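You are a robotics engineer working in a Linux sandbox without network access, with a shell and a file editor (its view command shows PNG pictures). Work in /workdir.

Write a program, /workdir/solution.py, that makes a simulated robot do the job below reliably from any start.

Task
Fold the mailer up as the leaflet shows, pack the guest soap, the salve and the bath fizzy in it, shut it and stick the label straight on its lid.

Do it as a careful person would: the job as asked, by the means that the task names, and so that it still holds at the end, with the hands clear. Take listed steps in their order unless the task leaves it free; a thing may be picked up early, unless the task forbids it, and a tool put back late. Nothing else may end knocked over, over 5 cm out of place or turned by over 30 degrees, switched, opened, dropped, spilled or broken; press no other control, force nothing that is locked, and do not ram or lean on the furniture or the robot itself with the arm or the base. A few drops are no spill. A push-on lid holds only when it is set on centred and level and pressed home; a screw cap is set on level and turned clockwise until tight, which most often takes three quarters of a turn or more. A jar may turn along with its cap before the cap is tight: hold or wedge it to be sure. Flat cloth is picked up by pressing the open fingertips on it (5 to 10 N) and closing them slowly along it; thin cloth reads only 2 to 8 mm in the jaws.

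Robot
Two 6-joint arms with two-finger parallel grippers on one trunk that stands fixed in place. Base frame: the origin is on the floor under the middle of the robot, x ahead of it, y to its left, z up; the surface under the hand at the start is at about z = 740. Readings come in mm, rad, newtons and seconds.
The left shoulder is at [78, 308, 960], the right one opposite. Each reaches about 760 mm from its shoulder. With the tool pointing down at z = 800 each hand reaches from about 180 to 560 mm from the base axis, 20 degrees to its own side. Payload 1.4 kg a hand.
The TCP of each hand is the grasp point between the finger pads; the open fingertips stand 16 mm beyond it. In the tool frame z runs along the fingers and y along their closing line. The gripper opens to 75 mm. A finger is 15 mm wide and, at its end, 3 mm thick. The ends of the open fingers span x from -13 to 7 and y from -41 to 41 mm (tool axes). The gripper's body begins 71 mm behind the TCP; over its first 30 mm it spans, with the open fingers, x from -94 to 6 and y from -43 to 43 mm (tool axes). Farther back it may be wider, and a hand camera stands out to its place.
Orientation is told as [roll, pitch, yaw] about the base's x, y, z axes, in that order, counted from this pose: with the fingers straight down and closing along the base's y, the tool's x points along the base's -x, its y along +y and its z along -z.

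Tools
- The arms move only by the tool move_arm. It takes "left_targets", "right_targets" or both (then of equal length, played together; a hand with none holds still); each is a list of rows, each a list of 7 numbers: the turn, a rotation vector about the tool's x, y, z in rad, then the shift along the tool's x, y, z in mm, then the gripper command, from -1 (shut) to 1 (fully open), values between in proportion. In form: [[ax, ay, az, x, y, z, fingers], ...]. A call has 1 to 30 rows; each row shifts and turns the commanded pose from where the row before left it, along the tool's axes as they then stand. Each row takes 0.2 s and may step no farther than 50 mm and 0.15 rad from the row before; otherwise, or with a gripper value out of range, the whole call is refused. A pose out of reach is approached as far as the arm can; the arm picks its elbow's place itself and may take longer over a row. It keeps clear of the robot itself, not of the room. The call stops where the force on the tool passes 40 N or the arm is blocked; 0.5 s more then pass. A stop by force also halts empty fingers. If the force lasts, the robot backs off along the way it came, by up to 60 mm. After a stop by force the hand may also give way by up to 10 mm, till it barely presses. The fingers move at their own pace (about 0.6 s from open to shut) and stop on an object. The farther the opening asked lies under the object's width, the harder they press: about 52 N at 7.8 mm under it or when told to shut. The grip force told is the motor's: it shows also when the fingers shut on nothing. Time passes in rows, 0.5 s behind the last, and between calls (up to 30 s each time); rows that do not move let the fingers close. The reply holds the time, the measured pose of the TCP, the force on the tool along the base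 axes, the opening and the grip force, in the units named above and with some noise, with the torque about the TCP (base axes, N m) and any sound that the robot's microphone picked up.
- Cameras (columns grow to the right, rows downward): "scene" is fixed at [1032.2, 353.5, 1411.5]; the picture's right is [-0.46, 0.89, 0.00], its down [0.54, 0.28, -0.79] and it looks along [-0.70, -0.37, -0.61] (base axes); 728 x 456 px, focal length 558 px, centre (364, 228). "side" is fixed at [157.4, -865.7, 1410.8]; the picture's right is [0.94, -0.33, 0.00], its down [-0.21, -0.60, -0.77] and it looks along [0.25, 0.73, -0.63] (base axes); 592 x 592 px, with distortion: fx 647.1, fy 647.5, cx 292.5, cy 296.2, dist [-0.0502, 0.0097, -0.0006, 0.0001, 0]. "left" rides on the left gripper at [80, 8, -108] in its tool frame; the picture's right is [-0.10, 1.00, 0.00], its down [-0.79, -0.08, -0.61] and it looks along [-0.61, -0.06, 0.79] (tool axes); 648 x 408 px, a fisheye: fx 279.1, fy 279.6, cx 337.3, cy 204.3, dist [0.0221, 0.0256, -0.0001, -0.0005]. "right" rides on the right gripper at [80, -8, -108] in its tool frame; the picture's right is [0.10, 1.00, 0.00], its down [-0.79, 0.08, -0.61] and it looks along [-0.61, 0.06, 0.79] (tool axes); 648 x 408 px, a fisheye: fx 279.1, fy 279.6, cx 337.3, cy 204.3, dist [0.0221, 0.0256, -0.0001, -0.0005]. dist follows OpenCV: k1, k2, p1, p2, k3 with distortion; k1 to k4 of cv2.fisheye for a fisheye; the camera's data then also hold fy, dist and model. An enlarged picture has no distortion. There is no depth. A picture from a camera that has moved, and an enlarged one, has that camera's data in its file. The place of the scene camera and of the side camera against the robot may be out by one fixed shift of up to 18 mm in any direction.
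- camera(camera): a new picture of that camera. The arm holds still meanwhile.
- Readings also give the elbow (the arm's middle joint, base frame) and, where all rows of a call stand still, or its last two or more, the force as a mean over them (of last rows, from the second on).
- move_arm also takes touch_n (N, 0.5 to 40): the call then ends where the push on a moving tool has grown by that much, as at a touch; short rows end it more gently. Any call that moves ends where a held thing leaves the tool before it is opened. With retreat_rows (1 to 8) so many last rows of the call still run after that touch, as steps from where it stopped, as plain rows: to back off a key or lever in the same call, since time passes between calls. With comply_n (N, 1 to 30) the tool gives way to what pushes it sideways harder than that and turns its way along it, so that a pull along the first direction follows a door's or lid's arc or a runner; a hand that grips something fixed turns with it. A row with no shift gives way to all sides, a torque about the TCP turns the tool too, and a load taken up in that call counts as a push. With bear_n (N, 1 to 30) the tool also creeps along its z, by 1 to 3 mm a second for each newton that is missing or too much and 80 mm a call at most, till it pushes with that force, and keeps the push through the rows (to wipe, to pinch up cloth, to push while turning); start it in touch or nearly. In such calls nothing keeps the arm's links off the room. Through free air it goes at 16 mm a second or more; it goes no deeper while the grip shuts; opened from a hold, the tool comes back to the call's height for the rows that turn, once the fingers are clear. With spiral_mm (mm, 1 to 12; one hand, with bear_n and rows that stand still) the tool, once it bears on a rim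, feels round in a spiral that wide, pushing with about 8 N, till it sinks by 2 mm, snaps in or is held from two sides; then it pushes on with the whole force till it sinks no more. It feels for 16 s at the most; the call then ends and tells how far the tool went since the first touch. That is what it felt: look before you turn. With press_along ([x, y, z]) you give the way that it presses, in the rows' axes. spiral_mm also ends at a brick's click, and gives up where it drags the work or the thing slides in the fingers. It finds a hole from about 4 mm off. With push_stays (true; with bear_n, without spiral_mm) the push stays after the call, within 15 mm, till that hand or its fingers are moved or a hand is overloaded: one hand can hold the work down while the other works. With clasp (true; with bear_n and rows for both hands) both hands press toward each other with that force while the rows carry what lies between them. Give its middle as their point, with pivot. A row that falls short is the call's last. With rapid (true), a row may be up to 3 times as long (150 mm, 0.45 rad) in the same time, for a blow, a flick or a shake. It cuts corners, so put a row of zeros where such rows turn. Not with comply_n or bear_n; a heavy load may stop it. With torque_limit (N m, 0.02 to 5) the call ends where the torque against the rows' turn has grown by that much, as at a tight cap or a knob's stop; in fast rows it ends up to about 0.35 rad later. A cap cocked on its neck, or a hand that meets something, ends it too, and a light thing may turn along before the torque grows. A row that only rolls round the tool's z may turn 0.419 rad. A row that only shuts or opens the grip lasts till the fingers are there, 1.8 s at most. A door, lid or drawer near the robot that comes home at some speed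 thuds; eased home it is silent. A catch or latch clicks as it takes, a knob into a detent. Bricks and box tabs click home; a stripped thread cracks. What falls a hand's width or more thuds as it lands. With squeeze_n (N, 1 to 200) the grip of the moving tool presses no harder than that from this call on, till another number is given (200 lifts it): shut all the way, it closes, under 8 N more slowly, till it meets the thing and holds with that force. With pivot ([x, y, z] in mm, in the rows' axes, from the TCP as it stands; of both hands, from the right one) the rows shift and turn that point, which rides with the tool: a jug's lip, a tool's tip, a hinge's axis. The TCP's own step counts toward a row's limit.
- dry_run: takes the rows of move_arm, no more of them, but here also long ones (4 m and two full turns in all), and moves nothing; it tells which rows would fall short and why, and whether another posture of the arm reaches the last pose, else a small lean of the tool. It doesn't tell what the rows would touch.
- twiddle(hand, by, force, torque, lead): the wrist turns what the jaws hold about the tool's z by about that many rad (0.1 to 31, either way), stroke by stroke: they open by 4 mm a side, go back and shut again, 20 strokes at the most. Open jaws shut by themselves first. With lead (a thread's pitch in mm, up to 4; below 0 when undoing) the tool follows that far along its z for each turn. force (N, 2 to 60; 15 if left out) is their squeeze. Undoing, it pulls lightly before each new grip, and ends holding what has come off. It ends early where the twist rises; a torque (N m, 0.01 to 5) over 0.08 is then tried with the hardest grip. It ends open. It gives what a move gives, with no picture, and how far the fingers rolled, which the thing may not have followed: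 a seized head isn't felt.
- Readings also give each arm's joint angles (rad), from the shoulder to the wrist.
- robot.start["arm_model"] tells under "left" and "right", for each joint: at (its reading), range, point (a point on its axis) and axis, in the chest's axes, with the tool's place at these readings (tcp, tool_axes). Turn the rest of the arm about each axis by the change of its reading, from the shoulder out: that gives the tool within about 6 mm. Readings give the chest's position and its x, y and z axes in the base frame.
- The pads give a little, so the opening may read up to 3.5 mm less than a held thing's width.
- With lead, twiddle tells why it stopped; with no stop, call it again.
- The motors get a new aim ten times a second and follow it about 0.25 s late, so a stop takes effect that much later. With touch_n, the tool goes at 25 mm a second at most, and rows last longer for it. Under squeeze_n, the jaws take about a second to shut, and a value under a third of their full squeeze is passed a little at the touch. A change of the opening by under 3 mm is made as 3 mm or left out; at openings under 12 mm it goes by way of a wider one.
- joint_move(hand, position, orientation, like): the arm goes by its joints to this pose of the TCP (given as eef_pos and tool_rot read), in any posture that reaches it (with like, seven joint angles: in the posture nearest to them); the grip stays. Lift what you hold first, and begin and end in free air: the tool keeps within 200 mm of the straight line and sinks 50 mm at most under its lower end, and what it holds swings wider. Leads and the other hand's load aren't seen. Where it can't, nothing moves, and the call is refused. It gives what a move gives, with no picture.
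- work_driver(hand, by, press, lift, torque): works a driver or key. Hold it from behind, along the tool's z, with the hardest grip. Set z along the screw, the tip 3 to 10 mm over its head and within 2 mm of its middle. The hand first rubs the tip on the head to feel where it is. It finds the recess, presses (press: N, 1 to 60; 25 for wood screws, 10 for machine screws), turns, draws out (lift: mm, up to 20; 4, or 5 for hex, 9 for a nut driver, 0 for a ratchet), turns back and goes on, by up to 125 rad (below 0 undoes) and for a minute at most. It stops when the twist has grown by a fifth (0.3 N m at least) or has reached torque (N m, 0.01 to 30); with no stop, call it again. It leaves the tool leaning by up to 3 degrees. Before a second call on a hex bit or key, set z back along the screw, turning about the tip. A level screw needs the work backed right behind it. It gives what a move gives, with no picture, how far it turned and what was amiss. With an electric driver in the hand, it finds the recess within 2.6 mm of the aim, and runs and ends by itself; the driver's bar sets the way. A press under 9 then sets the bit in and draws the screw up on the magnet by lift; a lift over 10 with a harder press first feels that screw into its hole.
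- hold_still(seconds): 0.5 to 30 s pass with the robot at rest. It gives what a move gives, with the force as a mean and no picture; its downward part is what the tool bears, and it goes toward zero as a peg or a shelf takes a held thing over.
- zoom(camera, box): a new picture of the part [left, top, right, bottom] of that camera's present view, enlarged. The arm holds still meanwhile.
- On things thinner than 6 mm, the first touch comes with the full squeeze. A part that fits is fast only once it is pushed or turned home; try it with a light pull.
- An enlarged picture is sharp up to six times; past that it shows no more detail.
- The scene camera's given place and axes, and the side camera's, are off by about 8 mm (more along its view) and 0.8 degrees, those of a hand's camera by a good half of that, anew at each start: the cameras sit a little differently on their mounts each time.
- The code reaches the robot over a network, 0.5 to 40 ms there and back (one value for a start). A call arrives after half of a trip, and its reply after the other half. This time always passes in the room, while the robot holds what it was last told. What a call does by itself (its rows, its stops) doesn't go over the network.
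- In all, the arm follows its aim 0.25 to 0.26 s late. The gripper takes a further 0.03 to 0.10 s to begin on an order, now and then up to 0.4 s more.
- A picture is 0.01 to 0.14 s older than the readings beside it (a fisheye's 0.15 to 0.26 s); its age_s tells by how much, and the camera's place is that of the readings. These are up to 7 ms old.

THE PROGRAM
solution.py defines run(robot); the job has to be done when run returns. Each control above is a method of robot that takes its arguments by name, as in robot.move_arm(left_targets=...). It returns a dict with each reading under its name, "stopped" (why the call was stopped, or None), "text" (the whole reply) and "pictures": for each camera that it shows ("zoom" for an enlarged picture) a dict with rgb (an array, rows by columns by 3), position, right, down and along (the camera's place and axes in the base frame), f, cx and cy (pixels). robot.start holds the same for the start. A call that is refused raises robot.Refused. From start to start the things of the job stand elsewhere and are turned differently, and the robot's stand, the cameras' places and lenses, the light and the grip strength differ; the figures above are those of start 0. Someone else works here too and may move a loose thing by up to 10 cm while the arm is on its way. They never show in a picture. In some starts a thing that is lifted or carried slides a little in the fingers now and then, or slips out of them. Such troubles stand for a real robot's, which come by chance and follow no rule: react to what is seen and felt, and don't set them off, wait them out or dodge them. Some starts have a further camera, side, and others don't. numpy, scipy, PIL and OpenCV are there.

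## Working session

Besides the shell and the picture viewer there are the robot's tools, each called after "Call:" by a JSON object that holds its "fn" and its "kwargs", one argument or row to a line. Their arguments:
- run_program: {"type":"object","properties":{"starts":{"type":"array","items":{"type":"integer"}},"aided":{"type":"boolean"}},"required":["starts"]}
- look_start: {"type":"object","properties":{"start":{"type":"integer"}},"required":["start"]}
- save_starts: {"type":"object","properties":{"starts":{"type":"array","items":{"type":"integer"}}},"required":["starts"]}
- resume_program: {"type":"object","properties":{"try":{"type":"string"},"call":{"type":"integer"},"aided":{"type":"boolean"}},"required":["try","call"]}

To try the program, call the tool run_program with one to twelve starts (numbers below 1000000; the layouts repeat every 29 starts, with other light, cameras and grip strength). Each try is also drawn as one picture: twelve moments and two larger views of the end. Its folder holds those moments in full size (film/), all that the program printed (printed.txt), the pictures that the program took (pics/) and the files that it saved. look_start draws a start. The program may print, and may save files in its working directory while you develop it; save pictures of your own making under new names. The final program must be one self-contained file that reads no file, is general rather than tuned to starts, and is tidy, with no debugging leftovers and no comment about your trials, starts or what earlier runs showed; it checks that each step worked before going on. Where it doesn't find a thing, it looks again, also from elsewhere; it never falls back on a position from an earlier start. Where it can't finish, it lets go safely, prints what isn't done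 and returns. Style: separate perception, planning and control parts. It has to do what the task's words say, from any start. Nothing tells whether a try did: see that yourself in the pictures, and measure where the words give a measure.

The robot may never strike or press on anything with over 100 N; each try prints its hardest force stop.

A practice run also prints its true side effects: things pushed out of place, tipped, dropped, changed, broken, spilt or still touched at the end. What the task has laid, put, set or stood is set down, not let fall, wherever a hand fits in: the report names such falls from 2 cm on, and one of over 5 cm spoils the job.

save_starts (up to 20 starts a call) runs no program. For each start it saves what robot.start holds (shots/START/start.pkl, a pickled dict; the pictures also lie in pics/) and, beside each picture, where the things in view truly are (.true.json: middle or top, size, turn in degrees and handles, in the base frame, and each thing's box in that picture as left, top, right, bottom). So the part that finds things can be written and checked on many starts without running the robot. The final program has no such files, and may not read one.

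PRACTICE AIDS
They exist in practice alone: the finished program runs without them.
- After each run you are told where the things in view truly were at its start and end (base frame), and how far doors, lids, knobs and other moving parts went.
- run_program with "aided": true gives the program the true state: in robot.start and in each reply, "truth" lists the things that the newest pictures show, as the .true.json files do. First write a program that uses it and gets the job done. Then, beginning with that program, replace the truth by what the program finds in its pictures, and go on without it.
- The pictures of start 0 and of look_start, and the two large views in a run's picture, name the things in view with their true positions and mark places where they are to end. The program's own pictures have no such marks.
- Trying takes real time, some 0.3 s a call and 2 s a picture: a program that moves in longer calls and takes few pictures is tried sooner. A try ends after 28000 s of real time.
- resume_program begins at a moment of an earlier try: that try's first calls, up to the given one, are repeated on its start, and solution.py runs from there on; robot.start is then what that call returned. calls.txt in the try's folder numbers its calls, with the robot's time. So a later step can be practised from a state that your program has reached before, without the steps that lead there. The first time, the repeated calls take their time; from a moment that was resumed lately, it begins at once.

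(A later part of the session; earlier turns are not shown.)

```bash
cd /workdir && cat exp/dev.py exp/all.py build.py lg.sh s.sh
```

```text
import pickle, base64, zlib, io, sys, time, traceback
np.set_printoptions(suppress=True, linewidth=170, precision=1)
SHORT={'front wall':'front','back wall':'back','lid':'lid'}
def tname(n):
    n=n.replace('mailer ','')
    return SHORT.get(n,n.replace('wall top','top').replace(' wall','').replace('lid wing','flap').replace('lid ','').replace('tuck flap','tuck'))
def abbr(n): return ''.join(w[0] for w in n.split()) if ' ' in n else n
def say(*a):
    with open('log.txt','a') as f: f.write(" ".join(str(x) for x in a).replace("np.float64","")+'\n')
def fmt(v,d=0): return ','.join(f'{x:.{d}f}' for x in v)
class Counter:
    def __init__(s,robot,n=0): s._r=robot; s.n=n; s.start=robot.start; s.Refused=robot.Refused; s.truth=robot.start.get('truth',[])
    def __getattr__(s,k):
        f=getattr(s._r,k)
        def g(**kw):
            if s.n>1300: raise RuntimeError('too many calls')
            try: r=f(**kw)
            except s.Refused as e: say('   !! refused',k,e); raise
            s.n+=1
            if 'truth' in r: s.truth=r['truth']
            extra=[l for l in r['text'].split('\n') if not l.startswith(('left_','right_','clock','chest','left joints','right joints','taken','stops so far','hardest press')) and 'times;' not in l]
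            if extra and k in('move_arm','hold_still','joint_move'): say('   !![%d]'%s.n,' | '.join(extra)[:200])
            return r
        return g
def tangles(job): return {tname(t['name']):t['now'] for t in job.rig.robot.truth if 'now' in t}
def tbox(job):
    for t in job.rig.robot.truth:
        if t['name']=='mailer': return np.array([*t['centre'],t['yaw'],t['tilt']])
def where():
    f=sys._getframe(2); out=[]
    while f and len(out)<2:
        if f.f_code.co_name in Job.__dict__ or f.f_code.co_name in('carry','pinned','let_go'): out.append(f.f_code.co_name)
        f=f.f_back
    return out[0] if out else ''
def status(job,tag,hands=HANDS):
    r=job.rig; b=tbox(job); G=job.__dict__.get('gauge'); A=tangles(job); old=job.__dict__.setdefault('told',{})
    ch={k:v for k,v in A.items() if abs(v-old.get(k,0))>1.5}; old.update(ch)
    say(f'#{r.robot.n} t{r.readings["clock"]:.0f} {tag}',*[f"{h[0].upper()}({fmt(apply(inverse(job.box),r.tip(h)[:3,3]))}) F({fmt(r.force(h)@job.box[:3,:3])}) g{r.gap(h)}" for h in hands],'|',' '.join(f'{abbr(k)}={v:.0f}' for k,v in ch.items()),
        '' if b is None or G is None else f'| off {fmt(place_of(inverse(job.box)@G@on_table(b[0],b[1],b[3])))} z{b[2]-741:.0f} tilt{b[4]:.0f}')
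NP=[0]
def peek(job,tag,at=(0,20,60),rad=190,cams=None):
    ims=[]
    for c in cams or job.rig.fixed:
        v=_look(job.rig,c,None if c in HANDS else apply(job.box,np.array(at)+rad*np.r_[np.eye(3),-np.eye(3)]*[1,1,.6]))
        ims.append(cv2.resize(v.rgb,(int(v.size[0]*400/v.size[1]),400),interpolation=cv2.INTER_AREA))
    NP[0]+=1; cv2.imwrite(f'p{NP[0]:02d}_{tag}.png',np.clip(np.hstack(ims)[:,:,::-1],0,255).astype(np.uint8))
class Pk(pickle.Pickler):
    def persistent_id(s,o): return o.__name__ if isinstance(o,type) and globals().get(o.__name__) is o else None
class Up(pickle.Unpickler):
    def persistent_load(s,n): return globals()[n]
def checkpoint(job,name):
    job.rig.wait(); r=job.rig; rb=r.robot; r.robot=None
    for v in r.lenses.values(): v.rgb=None; v.__dict__.pop('colours',None)
    f=io.BytesIO(); Pk(f).dump(job); r.robot=rb
    pickle.dump(dict(n=rb.n,blob=f.getvalue(),name=name),open(f'ck_{name}.pkl','wb')); say('=====',name,'call',rb.n)
JOB=[None]
def begin(robot):
    if not STATE: job,name=Job(Counter(robot)),'survey'
    else:
        st=pickle.loads(zlib.decompress(base64.b64decode(STATE))); name=st['name']
        job=Up(io.BytesIO(st['blob'])).load(); job.rig.robot=Counter(robot,st['n'])
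    JOB[0]=job; job.next=name; return job
def est(job,h):
    rig=job.rig; q=joint_angles(h,rig.read(h)); t,P,D=arm_chain(q); tau=(joint_angles(h,rig.command[h])-q)*JOINT_STIFFNESS
    W=1/(np.radians([.2,.25,.2,.35,.25,.4])*JOINT_STIFFNESS)
    return ((np.linalg.lstsq(np.cross(D,t[:3,3]-P)/1000*W[:,None],tau*W,rcond=None)[0]*(1,SIDE[h],1))@job.box[:3,:3]).round()
_look=Rig.look; OBS=[0,None]
def look(rig,c,points=None):
    v=_look(rig,c,points); job=JOB[0]; d=dict(v.__dict__); d['rgb']=None
    d.update(cam=c,tag=where(),obs=OBS[1],n=rig.robot.n,gain=rig.gains[c],truth=rig.robot.truth,tips={h:(rig.tip(h),rig.gap(h)) for h in HANDS},box=job.box,angles=dict(job.angles),gauge=job.__dict__.get('gauge'))
    d['rgb']=cv2.imencode('.jpg',np.clip(np.round(v.rgb/rig.gains[c]),0,255).astype(np.uint8),[cv2.IMWRITE_JPEG_QUALITY,96,cv2.IMWRITE_JPEG_SAMPLING_FACTOR,cv2.IMWRITE_JPEG_SAMPLING_FACTOR_444])[1]
    with open('views.pkl','ab') as f: pickle.dump(d,f)
    v.truth=rig.robot.truth; return v
Rig.look=look
_go=Worker.go_both
def go_both(job,strokes,speed=50,**o):
    r=_go(job,strokes,speed,**o); status(job,where(),list(strokes)); return r
Worker.go_both=go_both
_wait=Rig.wait
def wait(rig,seconds=0.5):
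    _wait(rig,seconds)
    if seconds>2: status(JOB[0],'held')
Rig.wait=wait
def true_state(job,views):
    T={t['name']:t for v in views for t in v.truth}; m=T.get('mailer')
    if m is None: return None,{}
    P={tname(n):t for n,t in T.items() if 'now' in t}; A={n:t['now'] for n,t in P.items()}|{'pitch':m['tilt']}; B=on_table(*m['centre'][:2],m['yaw'])
    for w in('front','back'):
        ears=[n for n in P if n.endswith(w+' ear') or w=='back' and 'flap' in n]
        if w not in P and ears:
            def err(a):
                fr=panel_frames(job.angles|A|{w:a}); return sum(np.linalg.norm(apply(B@fr[n],[*(PANELS[n].outline.min(0)+PANELS[n].outline.max(0))/2,1.5])-P[n]['centre'])**2 for n in ears)
            A[w]=float(min(np.arange(0,140),key=err))
    return job.gauge@B,A
_observe=Worker.observe; _views=Worker.mailer_views; SEEN=[None]
def mailer_views(job,*a): SEEN[0]=_views(job,*a); return SEEN[0]
Worker.mailer_views=mailer_views
def observe(job,hand=None,*names):
    OBS[1]=(job.rig.robot.n,hand,names); was=job.box; t=time.process_time(); tip=job.rig.tip(hand or 'left')
    _observe(job,hand,*names)
    OBS[1]=None; B,A=true_state(job,SEEN[0].values()) if 'gauge' in job.__dict__ else (None,{})
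    e=np.zeros(3) if B is None else place_of(inverse(B)@job.box); dt=(job.rig.tip(hand or 'left')-tip)[:3,3]@job.box[:3,:3]
    say(f'#{job.rig.robot.n}   observe',where(),hand,fmt(place_of(job.box)),'moved',fmt(place_of(inverse(was)@job.box)),' '.join(f'{abbr(n)}={job.angles.get(n,0):.0f}'+(f'({A[n]:.0f})' if n in A else '') for n in names),
        'ERR '+fmt(e,1) if abs(e).max()>2.2 else '','trim '+fmt(dt) if abs(dt).max()>2.5 else '',f'{time.process_time()-t:.1f}s')
Worker.observe=observe
def spy(name,show):
    f=globals()[name]
    def g(*a,**k):
        t=time.process_time(); r=f(*a,**k); say('   ',name,show(r,*a),f'{time.process_time()-t:.1f}s'); return r
    globals()[name]=g
spy('plan_place',lambda r,room,box,stage,*l:f'{stage} {fmt(place_of(box))} ({room_for(room,stage,box).min():.0f}) -> {fmt(place_of(r))} ({room_for(room,stage,r).min():.0f})')
spy('plan_heave',lambda r,*a:[fmt(x) for x in r]); spy('plan_second_heave',lambda r,*a:r); spy('plan_label',lambda r,*a:r); spy('calibrate',lambda r,m,s,*a:(len(s),fmt(place_of(r[0])),round(r[1],2)))
spy('find_goods',lambda r,*a:{k:fmt(place_of(v)) for k,v in r.items()}); spy('find_label',lambda r,*a:{k:fmt(place_of(v)) for k,v in r.items()}); spy('find_leaflet',lambda r,*a:fmt(place_of(r)))
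_held=Worker.held_up
def held_up(job,hand): r=_held(job,hand); say('    held_up',round(r,1)); return r
Worker.held_up=held_up
_fit=fit_thing
def fit_thing(views,name,guess,*a):
    r=_fit(views,name,guess,*a)
    if sys._getframe(1).f_code.co_name in Job.__dict__: say('    fit',name,None if r is None else fmt([*place_of(inverse(guess)@r),(inverse(guess)@r)[2,3]],1))
    return r
def steps(job,until=None):
    names=[s.__name__ for p in STEPS.values() for s in p]
    try:
        for n in names[names.index(job.next):]:
            if n!=job.next: checkpoint(job,n)
            if n==until: break
            getattr(job,n)()
            if n=='survey' and tbox(job) is not None: b=tbox(job); job.gauge=job.box@inverse(on_table(b[0],b[1],b[3]))
        else: checkpoint(job,'end')
        say('FINISHED')
    except Failure as e: say('FAILED',n,e); status(job,'at'); peek(job,'fail',cams=list(job.rig.lenses))
    except Exception: say('FAILED',n,traceback.format_exc())
def close(job,tag,cam,at,rad=15):
    v=_look(job.rig,cam,np.array(at)+rad*np.r_[np.eye(3),-np.eye(3)]); NP[0]+=1; cv2.imwrite(f'p{NP[0]:02d}_{tag}.png',np.clip(v.rgb[:,:,::-1],0,255).astype(np.uint8))
def run(robot): steps(begin(robot))
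import sys, glob, base64, zlib, pickle
# build.py [experiment.py [checkpoint.pkl]]
src=''.join(open(f).read() for f in sorted(glob.glob('/workdir/src/*.py')))
open('/workdir/lib.py','w').write(src)
if len(sys.argv)>1:
    st=''
    if len(sys.argv)>2:
        raw=open(sys.argv[2],'rb').read(); st=base64.b64encode(zlib.compress(raw)).decode(); print('resume at call',pickle.loads(raw)['n'])
    src+=f'\nSTATE="{st}"\n'+open('/workdir/exp/dev.py').read()+open(sys.argv[1]).read()
else: src=src.rstrip()+'\n'
compile(src,'solution.py','exec'); open('/workdir/solution.py','w').write(src)
#!/bin/bash
# lg.sh run start [from] [to]
A=1; [ -n "$3" ] && A="/= $3/"
sed -n "$A,/= ${4:-zzz}/p" /workdir/runs/$1_start$2/log.txt | grep -av 'pinned\|moved -\?[01],-\?[01],-\?0   ' | sed 's/-0\b\([^.]\)/0\1/g; s/| off -\?[01],-\?[01],0 z[01] tilt0//; s/ z[01] tilt0//; s/ 0\.[0-9]s$//; s/|  |/|/; s/ t[0-9]\+ / /; s/the commanded pose is now.*//; s/|\s*$//' | cut -c1-150
#!/bin/bash
# s.sh [n lines] [run]: summary of the newest run's starts
cd /workdir; R=${2:-$(ls runs | tail -1 | cut -d_ -f1)}; date +%H:%M
for D in runs/${R}_*; do echo "--- $D"; grep -a '!!' $D/log.txt | grep -av 'heard: click\|left the tool' | cut -c1-170 | head -5; tail -${1:-4} $D/log.txt | cut -c1-200; done
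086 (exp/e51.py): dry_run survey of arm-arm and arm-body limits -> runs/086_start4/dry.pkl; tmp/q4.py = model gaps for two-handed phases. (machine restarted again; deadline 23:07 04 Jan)
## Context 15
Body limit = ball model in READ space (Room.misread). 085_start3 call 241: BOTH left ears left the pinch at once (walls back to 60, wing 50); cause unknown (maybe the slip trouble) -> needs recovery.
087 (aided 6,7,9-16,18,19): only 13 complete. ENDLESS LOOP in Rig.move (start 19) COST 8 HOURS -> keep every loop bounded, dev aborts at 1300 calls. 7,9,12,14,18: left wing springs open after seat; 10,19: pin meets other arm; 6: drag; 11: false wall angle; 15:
```

```bash
cd /workdir && ./lg.sh 087 7 fold_left_ears pack; echo; ./lg.sh 087 13 fold_right_side pack; ls runs/087_start7 | head -40
```

```text
===== fold_left_ears call 206
#212   observe fold_ears left 374,-56,-90 moved 0,0,0 front=88(89)  
#213 fold_ears L(-74,-28,32) F(-5,-2,0) g0.0 | lfe=138 
#214 held L(-74,-28,31) F(-5,-4,1) g0.0 R(73,-1,49) F(0,0,13) g23.5 
#215 fold_ears L(-165,-31,132) F(3,3,-1) g0.0 
#221   observe fold_ears left 374,-55,-90 moved -1,0,0 back=85(85)  
#222 fold_ears L(-74,29,38) F(-2,-4,4) g0.0 | lbe=126 lfe=80 
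#223 held L(-74,29,38) F(-3,-3,3) g0.0 R(73,-1,49) F(1,-1,13) g23.5 
#224 fold_ears L(-170,17,132) F(1,-1,-5) g0.0 
#231 fold_left_ears L(-97,3,8) F(1,0,2) g2.2 | lfe=88 lbe=87 
#233 fold_left_ears R(100,0,103) F(-1,1,-3) g24.1 
===== fold_right_side call 234
#240   observe raise_side right 374,-55,-90 moved 0,0,0 front=88(89) back=85(85)  trim -3,0,0
#241 raise_side L(-97,3,8) F(-1,-3,4) g2.2 | lo=8 | off -1,0,0 z15 tilt8
#242 raise_side R(191,-1,21) F(2,2,1) g40.0 | rt=-2 ro=-6 | off -1,0,0 z15 tilt8
#243 raise_side R(180,-1,48) F(1,4,1) g2.2 L(-95,4,9) F(-2,-3,1) g2.2 | ri=23 lo=1 lbe=89 rt=18 ro=12 | off 0,1,0 z2 tilt0
#245 raise_side R(90,-4,103) F(5,-1,1) g2.2 | ri=6 lfe=91 rt=5 ro=89 rbe=89 | off -1,3,-2 z3 tilt3
#246 held L(-95,9,11) F(-3,-2,6) g2.2 R(89,-3,103) F(5,-1,2) g2.2 | lbe=91 | off -2,3,-2 z3 tilt3
#247 raise_side R(153,-10,119) F(-1,1,-4) g20.2 | ri=9 | off -1,2,2 z2 tilt1
#253   observe roll_side right 376,-55,-89 moved -1,3,1 front=89(89) back=83(85)  
#254 roll_side R(79,-17,35) F(3,-4,4) g33.3 | rt=93 ri=43 | off -3,2,0
#255 roll_side R(85,-17,23) F(2,-3,3) g27.4 | ri=64 | off -3,2,0
#256 roll_side R(88,-18,24) F(-3,3,0) g23.0 | rfe=89 ri=77 rt=86 
#257 roll_side R(91,-19,25) F(-3,5,1) g16.2 | ri=92 rt=78 
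   !![258] stopped in row 1 (right hand): the held thing left the tool; 
#258 roll_side R(94,-18,25) F(-1,0,0) g9.5 | ri=110 rt=70 
#260 roll_side R(95,-20,25) F(1,-2,2) g8.7 | rt=71 
#262 let_go L(-94,3,85) F(2,3,-3) g44.8 | ri=108 lfe=81 lbe=73 front=87 | off 1,0,0 z2 tilt1
===== fold_left_side call 263
#269   observe raise_side left 375,-55,-89 moved 1,-1,0 front=86(86) back=83(83)  
#270 raise_side R(98,-18,26) F(-2,3,0) g8.4 | off 2,0,0 z18 tilt10
#271 raise_side L(-190,0,23) F(0,0,2) g38.9 | li=-2 lt=-3 lo=-9 | off 2,0,1 z17 tilt10
#272 raise_side L(-182,-1,50) F(1,5,0) g2.2 R(93,-19,25) F(3,-2,2) g8.4 | li=24 lt=18 lo=9 front=85 | off -3,-1,0 z4 tilt2
#274 raise_side L(-89,-2,106) F(-8,1,-1) g2.2 | li=4 lt=4 lo=90 lfe=90 | off -2,1,2 z5 tilt3
#275 held L(-88,-1,106) F(-7,-1,-1) g2.2 R(95,-15,26) F(1,-2,5) g8.4 | off -1,1,2 z6 tilt3
#276 raise_side L(-154,-9,122) F(2,2,-2) g20.2 | li=10 lt=6 front=83 lo=49 | off 0,-1,0 z3 tilt2
#282   observe roll_side left 374,-56,-89 moved 0,-1,0 front=82(83) back=83(84)  
#283 roll_side L(-80,-17,38) F(-3,-1,4) g31.6 | lt=75 ri=110 li=60 lo=90 lbe=90 | off 3,1,0
#284 roll_side L(-84,-18,26) F(-5,-3,4) g28.0 | li=80 | off 2,0,0
#285 roll_side L(-87,-19,26) F(5,4,-1) g21.8 | li=90 lt=72 | off 2,0,0
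#286 roll_side L(-91,-20,27) F(7,4,-2) g15.1 | li=100 | off 2,-1,0 z2 tilt1
#287 roll_side L(-93,-20,26) F(2,0,-2) g9.5 | li=111 lt=69 | off 2,-1,1
#288 roll_side L(-95,-21,25) F(5,2,0) g8.7 | off 0,-2,1
===== lock_sides call 290
#291 seat_side L(-94,-21,26) F(-1,1,2) g9.0 
#292 seat_side L(-95,-22,23) F(1,0,4) g9.0 
#293 seat_side L(-94,-23,22) F(-1,0,15) g9.0 | off 0,-2,0
#294 seat_side L(-96,-23,18) F(-2,-1,17) g9.2 | off 0,-2,0
#295 let_go L(-108,-41,86) F(0,0,-2) g45.1 | li=65 lfe=81 lt=40 lo=51 | off -4,-1,0 z4 tilt2
#301   observe seat_side None 373,-52,-89 moved -4,-1,0 lo=49(51)  
#307   observe roll_side left 373,-53,-88 moved 0,0,0 front=82(83) back=82(84)  
#308 roll_side L(-76,-18,44) F(-8,-5,26) g35.3 | lt=12 li=104 lfe=120 lo=91 lbe=99 | off 5,1,0
   !![309] stopped in row 4 (left hand): the force on the tool passed its limit at 42 N (the readings are from after the stop); 
FAILED lock_sides an arm was held up (stopped in row 4 (left hand): the force on the tool passed its limit at 42 N (the readings are from after the st
#309 at L(-78,-21,43) F(-2,-1,5) g44.2 R(101,-18,25) F(0,1,2) g8.4 | li=94 lfe=89 lt=35 lo=84 lbe=88 | off 6,1,0

===== fold_right_side call 239
#245   observe raise_side right 362,-31,-93 moved 0,0,0 front=102(89) back=86(86)  
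#246 raise_side L(-97,4,7) F(3,2,-3) g2.0 | lo=8 | off -2,0,0 z15 tilt8
#247 raise_side R(188,-2,20) F(0,-3,3) g39.4 | rt=-2 ro=-6 | off -2,1,0 z14 tilt8
#248 raise_side R(181,-2,47) F(0,0,0) g2.0 L(-95,4,8) F(-2,-3,1) g2.0 | ri=23 lo=1 rt=18 ro=11 | off 0,1,0 z3 tilt1
#250 raise_side R(90,-7,103) F(5,-1,4) g2.4 | ri=6 lfe=92 lbe=92 rt=6 ro=87 rbe=89 | off -2,5,-3 z4 tilt4
#251 held L(-95,11,10) F(-1,-2,4) g2.4 R(89,-6,103) F(6,-2,2) g2.0 | off -2,5,-3 z4 tilt4
#252 raise_side R(153,-10,119) F(-2,1,-3) g20.1 | lfe=89 lbe=90 ri=9 | off -2,2,1 z2 tilt1
#258   observe roll_side right 364,-29,-92 moved -2,1,1 front=89(89) back=84(86)  
#259 roll_side R(78,-19,33) F(2,-1,4) g33.3 | rt=97 lfe=91 ri=40 ro=90 | off -5,2,-2 z2 tilt1
#260 roll_side R(83,-20,21) F(3,-2,4) g28.6 | ri=60 | off -3,2,-1 z2 tilt1
#261 roll_side R(87,-19,22) F(-3,3,0) g21.1 | rfe=89 ri=76 rt=88 | off -4,2,-1
   !![262] stopped in row 1 (right hand): the held thing left the tool; 
#262 roll_side R(93,-22,23) F(-1,-1,0) g15.3 | ri=102 rt=77 | off -2,0,-1
#264 roll_side R(95,-22,23) F(-1,2,-3) g13.3 | rt=79 | off 0,0,-1
#265 roll_side R(95,-22,23) F(-2,2,-1) g8.8 | off 0,0,-1
   !![267] heard: click, click
#267 let_go L(-94,4,85) F(-1,0,-4) g45.6 | ri=100 rt=81 lfe=81 lbe=74 | off 1,0,-1 z3 tilt1
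===== fold_left_side call 268
#274   observe raise_side left 363,-29,-93 moved 1,-1,-1 front=89(88) back=86(86)  
#275 raise_side R(100,-21,23) F(-1,-1,1) g8.8 | off 3,0,0 z17 tilt10
#276 raise_side L(-190,0,22) F(-1,0,3) g39.4 | li=-2 lt=-3 lo=-8 | off 4,0,0 z17 tilt9
#277 raise_side L(-181,0,49) F(1,5,0) g2.0 R(92,-20,24) F(3,-2,1) g8.8 | li=24 lt=19 lo=8 | off -3,1,0 z6 tilt2
#279 raise_side L(-94,1,106) F(-5,-3,2) g2.0 | li=10 ri=98 rt=82 lt=9 lo=81 lfe=89 | off 2,10,0 z10 tilt8
#280 held L(-90,1,106) F(-4,0,2) g2.0 R(96,-15,26) F(2,-1,7) g8.8 | li=7 lt=6 lo=86 | off 2,10,0 z10 tilt8
#281 raise_side L(-155,-8,120) F(1,0,-3) g20.1 | li=10 lo=46 | off 0,0,0 z5 tilt1
#287   observe roll_side left 363,-29,-93 moved -1,0,0 front=89(88) back=86(87)  
#288 roll_side L(-77,-18,37) F(-3,-3,4) g33.3 | lt=98 li=34 lo=88 lbe=89 | off 8,1,0 z2 tilt1
#289 roll_side L(-82,-18,25) F(-3,-3,4) g29.2 | li=57 | off 7,0,0 z2 tilt1
   !![290] stopped in row 1 (left hand): the held thing left the tool; 
#290 roll_side L(-84,-18,25) F(0,0,0) g21.8 | li=68 lt=94 | off 6,0,0 z2 tilt1
#292 roll_side L(-86,-19,25) F(2,-1,1) g15.6 | li=90 lt=79 | off 7,-1,0
   !![293] stopped in row 1 (left hand): the held thing left the tool; 
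#293 roll_side L(-90,-19,25) F(1,-1,2) g8.8 | li=107 lt=73 | off 5,0,0 z2 tilt1
#295 roll_side L(-91,-19,25) F(6,1,3) g8.8 | off 5,0,0 z2 tilt1
===== lock_sides call 297
#298 seat_side L(-91,-19,25) F(-4,-5,7) g9.2 | li=105 lt=75 | off 5,0,0 z2 tilt1
#299 seat_side L(-90,-20,23) F(-3,-3,15) g9.2 | li=102 lt=78 | off 5,-1,0 z1 tilt1
   !![300] heard: click, click
#300 seat_side L(-91,-20,22) F(-1,-3,19) g9.2 | li=100 lt=80 | off 6,-1,-1
#301 seat_side L(-91,-21,18) F(0,-1,21) g9.5 | off 6,-1,-1
#302 let_go L(-107,-42,85) F(1,0,-2) g45.6 | off 5,-3,1 z2 tilt0
#308   observe seat_side None 362,-34,-93 moved 5,-1,0 lo=90(90)  
#315 latch_side L(-92,-4,70) F(-2,-5,7) g0.0 | off 1,0,-1
#316 latch_side L(-90,6,54) F(-2,-2,26) g0.0 | lo=90 | off 1,-2,-1 z1 tilt1
#317 held L(-90,6,54) F(-1,-2,24) g0.0 R(94,-24,23) F(1,0,-2) g8.8 | off 1,-2,-1 z1 tilt1
#318 latch_side L(-96,-11,99) F(-1,0,-3) g0.0 | off -1,0,-1 z2 tilt0
#325 hold_side L(-94,-23,22) F(-1,1,1) g8.5 | off 1,1,0 z2 tilt0
#327 seat_side R(96,-22,23) F(1,-1,0) g9.2 | off 2,0,0 z2 tilt0
#328 seat_side R(97,-23,21) F(-2,1,9) g9.2 | off 2,-1,0
#329 seat_side R(98,-23,21) F(-1,1,14) g9.2 | off 2,-1,0
#330 seat_side R(99,-24,19) F(0,-2,21) g9.5 | off 2,-1,0
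#331 let_go R(109,-42,88) F(0,1,-2) g45.2 | off 3,-2,-1
#337   observe seat_side None 361,-37,-93 moved 2,-1,-1 ro=92(90)  
#344 latch_side R(94,-1,70) F(-1,3,8) g0.0 | off 0,-1,1
#345 latch_side R(92,10,57) F(2,3,23) g0.0 | off 0,-1,1
#346 held L(-96,-23,22) F(-2,-4,0) g8.5 R(92,10,57) F(2,3,24) g0.0 | off 0,-1,1
#347 latch_side R(97,-10,99) F(-2,2,-2) g0.0 | off 0,-1,1
#348 let_go L(-95,-22,99) F(2,2,-2) g29.6 | off 0,0,1
===== pack call 350
calls.txt
ck_explore.pkl
ck_fold_left_ears.pkl
ck_fold_left_side.pkl
ck_fold_right_ears.pkl
ck_fold_right_side.pkl
ck_lock_sides.pkl
ck_place_blank.pkl
ck_raise_walls.pkl
ck_set_walls.pkl
film
film.png
log.txt
p01_fail.png
pics
printed.txt
solution.py
views.pkl
```

```bash
cd /workdir && cat > tmp/e.py <<'EOF'
from rep import *
rep('src/00_head.py','''    """A step that could not be done."""
''','''    """A step that could not be done."""


class Blocked(Failure):
    """A move that the robot has stopped."""
''')
rep('src/50_control.py','raise Failure(f"an arm was held up','raise Blocked(f"an arm was held up',
 'self.clicks = 0','self.clicked = False',
 '''self.clicks += sum(line.count("click") for line in reply["text"].splitlines() if line.startswith("heard"))''',
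 '''self.clicked |= bool(re.search("^heard.*click", reply["text"], re.MULTILINE))''')
rep('src/55_worker.py','The waypoint at which a hand is aimed now.','The waypoint at which a hand has come to rest.',
 'inverse(self.box) @ self.rig.aim(hand))','inverse(self.box) @ self.rig.tip(hand))')
rep('src/45_folds.py','def holding_side(newtons=0.0, rock=0.0):','def holding_side(newtons=0.0):','(0, rock - 21)','(0, -21)',
 'pull = 7 * (DOWN + 0.5 * unit','pull = 12 * (DOWN + 0.5 * unit','touch.but(force=7 * DOWN)]','touch.but(force=12 * DOWN)]')
cut('src/60_job.py','    def raise_side(','    def move_box(','''    def raise_side(self, hand):
        """The holding hand tips the box, so that this hand can take the wing's end and bend the wing up."""
        holder, scoop = OTHER[hand], scoop_wing()
        self.check_walls(hand, scoop[0])
        level = self.last[holder]
        self.go(holder, placed(turn_about((98, 0, 0), (0, 1, 0), 9), [level]))
        self.go(hand, scoop[1:3])
        self.go_both({hand: scoop[3:], holder: [level]})
        require(self.holds(hand), f"the {hand} wing was missed")
        self.go(hand, raise_wing())
        self.rig.wait(SETTING_TIME)
        self.go(hand, leave_wing(), 80)
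        self.angles |= {f"{hand} outer": 53, f"{hand} top": 6, f"{hand} inner": 8}

    def check_walls(self, hand, step):
        self.line_up(hand, step, "back")
        require(self.angles["back"] > 72 and self.rig.gap(OTHER[hand]) > 1, "the front and back walls aren't held up")
        self.angles["back"] = 87

    def roll_side(self, hand, stroke):
        self.check_walls(hand, stroke[0])
        self.go(hand, stroke)
        for step in squeeze_wing():
            self.go(hand, [step], 20)
        self.go(hand, [step.but(opening=3)])
        require(self.holds(hand, DOUBLE_WALL, 3), f"the {hand} inner wall doesn't roll in")
        self.angles |= {f"{hand} {part}": 90 for part in ("outer", "top", "inner", "front ear", "back ear")}

    def seat_side(self, hand):
        """The fingers slide down the double wall, so that friction pushes its tabs into their slots."""
        with contextlib.suppress(Blocked):
            for squeeze, newtons in ((12, 0), (12, 10), (12, 20), (19, 28), (19, 36)):
                if not self.rig.clicked:
                    self.go(hand, [holding_side(newtons)], 20, squeeze_n=squeeze)

    def stays_up(self, hand):
        """Let go of a double wall, and see whether its tabs keep it up."""
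        self.let_go(hand)
        self.approach(hand, pressing_side(0)[0])
        folded = dict(self.angles)
        self.angles |= {f"{hand} outer": 51, f"{hand} top": 45, f"{hand} inner": 64}
        self.observe(None, f"{hand} outer")
        if self.angles[f"{hand} outer"] < 62:
            return False
        self.angles = folded
        return True

    def latch_side(self, hand):
        self.do(hand, pressing_side(0)[:2])
        with contextlib.suppress(Blocked):
            self.go(hand, pressing_side(33)[2:], 20)
            self.rig.wait(3)
        self.withdraw(hand, (0, 0, 5), (0, 0, 40))

    def fold_side(self, hand):
        """Bend a wing up and roll it in till its tabs click."""
        self.raise_side(hand)
        self.rig.clicked = False
        self.roll_side(hand, roll_wing())
        self.seat_side(hand)
        for _ in attempts(f"the {hand} wall's tabs don't click home", 5):
            if self.rig.clicked:
                break
            if self.stays_up(hand):
                self.latch_side(hand)
            else:
                self.roll_side(hand, roll_wing_again())
                self.seat_side(hand)

    def hold_side(self, hand):
        self.do(hand, take_side())
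        require(self.holds(hand, DOUBLE_WALL, 3), f"the box's {hand} side was missed")

    def fold_right_side(self):
        self.carry("left", self.better_place("right side", "left side"))
        self.fold_side("right")
        self.let_go("right")
        self.hold_side("right")
        self.let_go("left")

    def fold_left_side(self):
        self.carry("right", self.better_place("left side", "packing"))
        self.fold_side("left")
        self.let_go("left")
        self.let_go("right", 30)
        self.rest()

''')
rep('src/60_job.py','''Job.fold_left_side,
                           Job.lock_sides),''','Job.fold_left_side),')
EOF
./py tmp/e.py; cat tmp/errs.py tmp/o2.py; cat src/32_things.py
```

```text
import re,glob,sys
n=0
for f in sorted(sum((glob.glob(f'runs/{r}_*/log.txt') for r in sys.argv[1:]),[])):
    out=[]
    for l in open(f):
        if ' observe ' not in l: continue
        n+=1; e=re.search(r'ERR (\S+)',l); e=[float(x) for x in e.group(1).split(',')] if e else [0]
        A=[(k,int(a),int(b)) for k,a,b in re.findall(r'(\w+)=(-?\d+)\((-?\d+)\)',l) if abs(int(a)-int(b))>5]
        if max(map(abs,e))>4 or A: out.append(l.split()[0]+' '+l.split()[2][:9]+' '+(','.join('%.0f'%x for x in e) if max(map(abs,e))>4 else '')+''.join(f' {k}{a}({b})' for k,a,b in A))
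    if out: print(f[5:-8],'; '.join(out))
print(n)
from vw import *
def fmt(v,d=1): return ','.join(f'{x:.{d}f}' for x in v)
def show(f,V):
    ims=[]; edges,W=f.debug
    for v,(px,_),w in zip(f.views,f.project(f.x,edges),W):
        im=np.clip(v.rgb,0,255).astype(np.uint8).copy()
        for p,k in zip(px,w): cv2.circle(im,tuple(np.round(p*16).astype(int)),24,(255,0,0) if k<.5 else (255,255,0),-1,cv2.LINE_AA,4)
        ims.append(im)
    return ims
if __name__=='__main__':
    O=observations('/workdir/runs/'+sys.argv[1]); sel=[int(a) for a in sys.argv[2:] if a.isdigit()]; ims=[]
    for n in sel or O:
        V=decode(O[n]); B,A=true_state(V); v=V['scene']; _,hand,names=v.obs
        if 'noside' in sys.argv: V.pop('side',0)
        t=time.time(); f=MailerFit(V,v.box,v.angles,names); f.cover(False); b0,a0=f.state(f.x); t1=time.time(); f.sharpen(); b,a=f.state(f.x); D=dict(zip(CREASES,f.doubt[3:]))
        print(n,v.tag[:12],(hand or '-')[0],'ERR',fmt(place_of(inverse(B)@b)),'h',fmt(f.hand_error(hand,v.tips[hand][0])@b[:3,:3],0) if hand else '','t',fmt((a['pitch'],a['roll'],A['pitch']),0),' '.join(f'{abbr(k)}={a[k]:.0f}({A.get(k,-1):.0f})' for k in names),f'{f.silhouette.share(f.body(f.x)):.2f}')
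        if sel: ims+=show(f,V)
    if ims: montage(ims,len(V) if len(sel)>1 else 2,480 if len(sel)>1 else 650)
def rim(corners, z, step=12.0):
    """Points along a level polygon, so close that a fisheye doesn't bend the lines between them."""
    corners = np.asarray(corners, float)
    points = np.vstack([np.linspace(a, b, 1 + int(np.linalg.norm(b - a) / step), endpoint=False)
                        for a, b in zip(corners, np.roll(corners, -1, 0))])
    return np.c_[points, np.full(len(points), z)]


def rectangle(x, y):
    return [(x, y), (-x, y), (-x, -y), (x, -y)]


class Silhouette:
    """Tells how well a body, given as rims, covers what has its colours in some pictures."""

    def __init__(self, views, colours):
        self.views = [(view, view.evidence(*colours)) for view in views]

    def covered(self, rims):
        points, ends = np.vstack(rims), np.cumsum([len(points) for points in rims])[:-1]
        for view, evidence in self.views:
            mask = np.zeros(evidence.shape, np.uint8)
            for pixels in np.split(np.round(16 * view.pixels(points)).astype(np.int32), ends):
                cv2.fillPoly(mask, [pixels], 1, shift=4)
            yield evidence[mask.view(bool)]

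    def score(self, rims):
        return sum(values.sum() for values in self.covered(rims))

    def share(self, rims):
        """How much of what the body covers, but for what hides it, has its colours."""
        values = np.concatenate(list(self.covered(rims)))
        return (values > 0).sum() / max(np.count_nonzero(values), len(values) / 3, 100)


def climb(merit, start, steps, halvings=4):
    """The top of a function, found by steps along each axis that get ever shorter."""
    best, top = np.array(start, float), merit(np.array(start, float))
    for scale in 0.5 ** np.arange(halvings + 1):
        origin = None
        while origin is not best:
            origin = best
            for step in [*np.diag(steps), *-np.diag(steps), None]:
                trial = 2 * best - origin if step is None else best + scale * step
                value = merit(trial)
                if value > top:
                    best, top = trial, value
    return best


def moved(frame, x, y, turn, rise=0.0, tilt=0.0):
    return frame @ pose((x, y, rise), rotation(np.radians([tilt, 0, turn])))


DISC = arc(0, 0, 24, 0, 345, 24)
LABEL = [rim(rectangle(30, 45), 0)]
# For each thing: its colours and those round it, its rims, and the steps by which it may be `moved`.
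LOOKS = {"guest soap": (("pink white grey", "wood"), [rim(rectangle(35, 24), z) for z in range(0, 25, 3)], (8, 8, 8)),
         "salve": (("white grey", "wood"), [rim(DISC, 22)], (8, 8, 0)),
         "bath fizzy": (("green", "wood"), [rim(DISC, z) for z in range(1, 23, 3)], (8, 8, 0)),
         "label": (("white", "wood grey black"), LABEL, (8, 8, 8)),
         "held label": (("white grey", "wood teal"), LABEL, (6, 6, 6, 6, 6)),
         "stuck label": (("white grey", "wood teal"), LABEL, (8, 8, 8))}


def fit_thing(views, name, guess, turns=(0,)):
    """A good's or the label's frame, from its outline near a guess; None if it doesn't show there."""
    colours, rims, steps = LOOKS[name]
    silhouette = Silhouette(views, colours)

    def body(change):
        return [apply(moved(guess, *change), points) for points in rims]

    def merit(change):
        return silhouette.score(body(change))

    best = max((climb(merit, turn * np.eye(len(steps))[2], steps) for turn in turns), key=merit)
    return moved(guess, *best) if silhouette.share(body(best)) > 0.7 else None


def find_goods(views):
    """The frames of those goods that the pictures show on the tray's side of the table."""
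    goods = {}
    for name, colour, radius in (("bath fizzy", "green", 22), ("guest soap", "pink", 40), ("salve", "white", 20)):
        def allowed(x, y):
            spans = [np.hypot(x - frame[0, 3], y - frame[1, 3]) for frame in goods.values()]
            return np.all([y > 0, y < 520, x > 130, x < 780, *((span > 40) & (span < 260) for span in spans)], 0)

        guess, _ = find_shape(views, (colour, "wood"), lambda points: np.linalg.norm(points, axis=-1) - radius,
                              TRAY_FLOOR + 20, allowed=allowed)
        frame = fit_thing(views, name, guess @ pose((0, 0, TRAY_FLOOR)), (0, 45, 90, 135) if name == "guest soap" else (0,))
        if frame is not None:
            goods[name] = frame
    return goods


def find_label(views):
    guess, _ = find_shape(views, ("white", "grey black"), lambda points: box_distance(points, 0, (30, 45)),
                          LABEL_HEIGHT, range(-150, -29, 10), lambda x, y: (y < -200) & (y > -650) & (x > 200) & (x < 730))
    frame = fit_thing(views, "label", guess @ pose((0, 0, LABEL_HEIGHT)))
    return {} if frame is None else {"label": frame}


def find_leaflet(views, blank):
    """The frame at the foot of the white board that stands behind the blank."""
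    far = apply(blank, PANELS["tuck"].samples)[:, 0].max()
    return find_shape(views, ("white grey", "wood"), lambda points: box_distance(points, (0, 15), (205, 15)),
                      yaws=range(-110, -69, 2), allowed=lambda x, y: (x > far - 20) & (np.abs(y - blank[1, 3]) < 250))[0]
```

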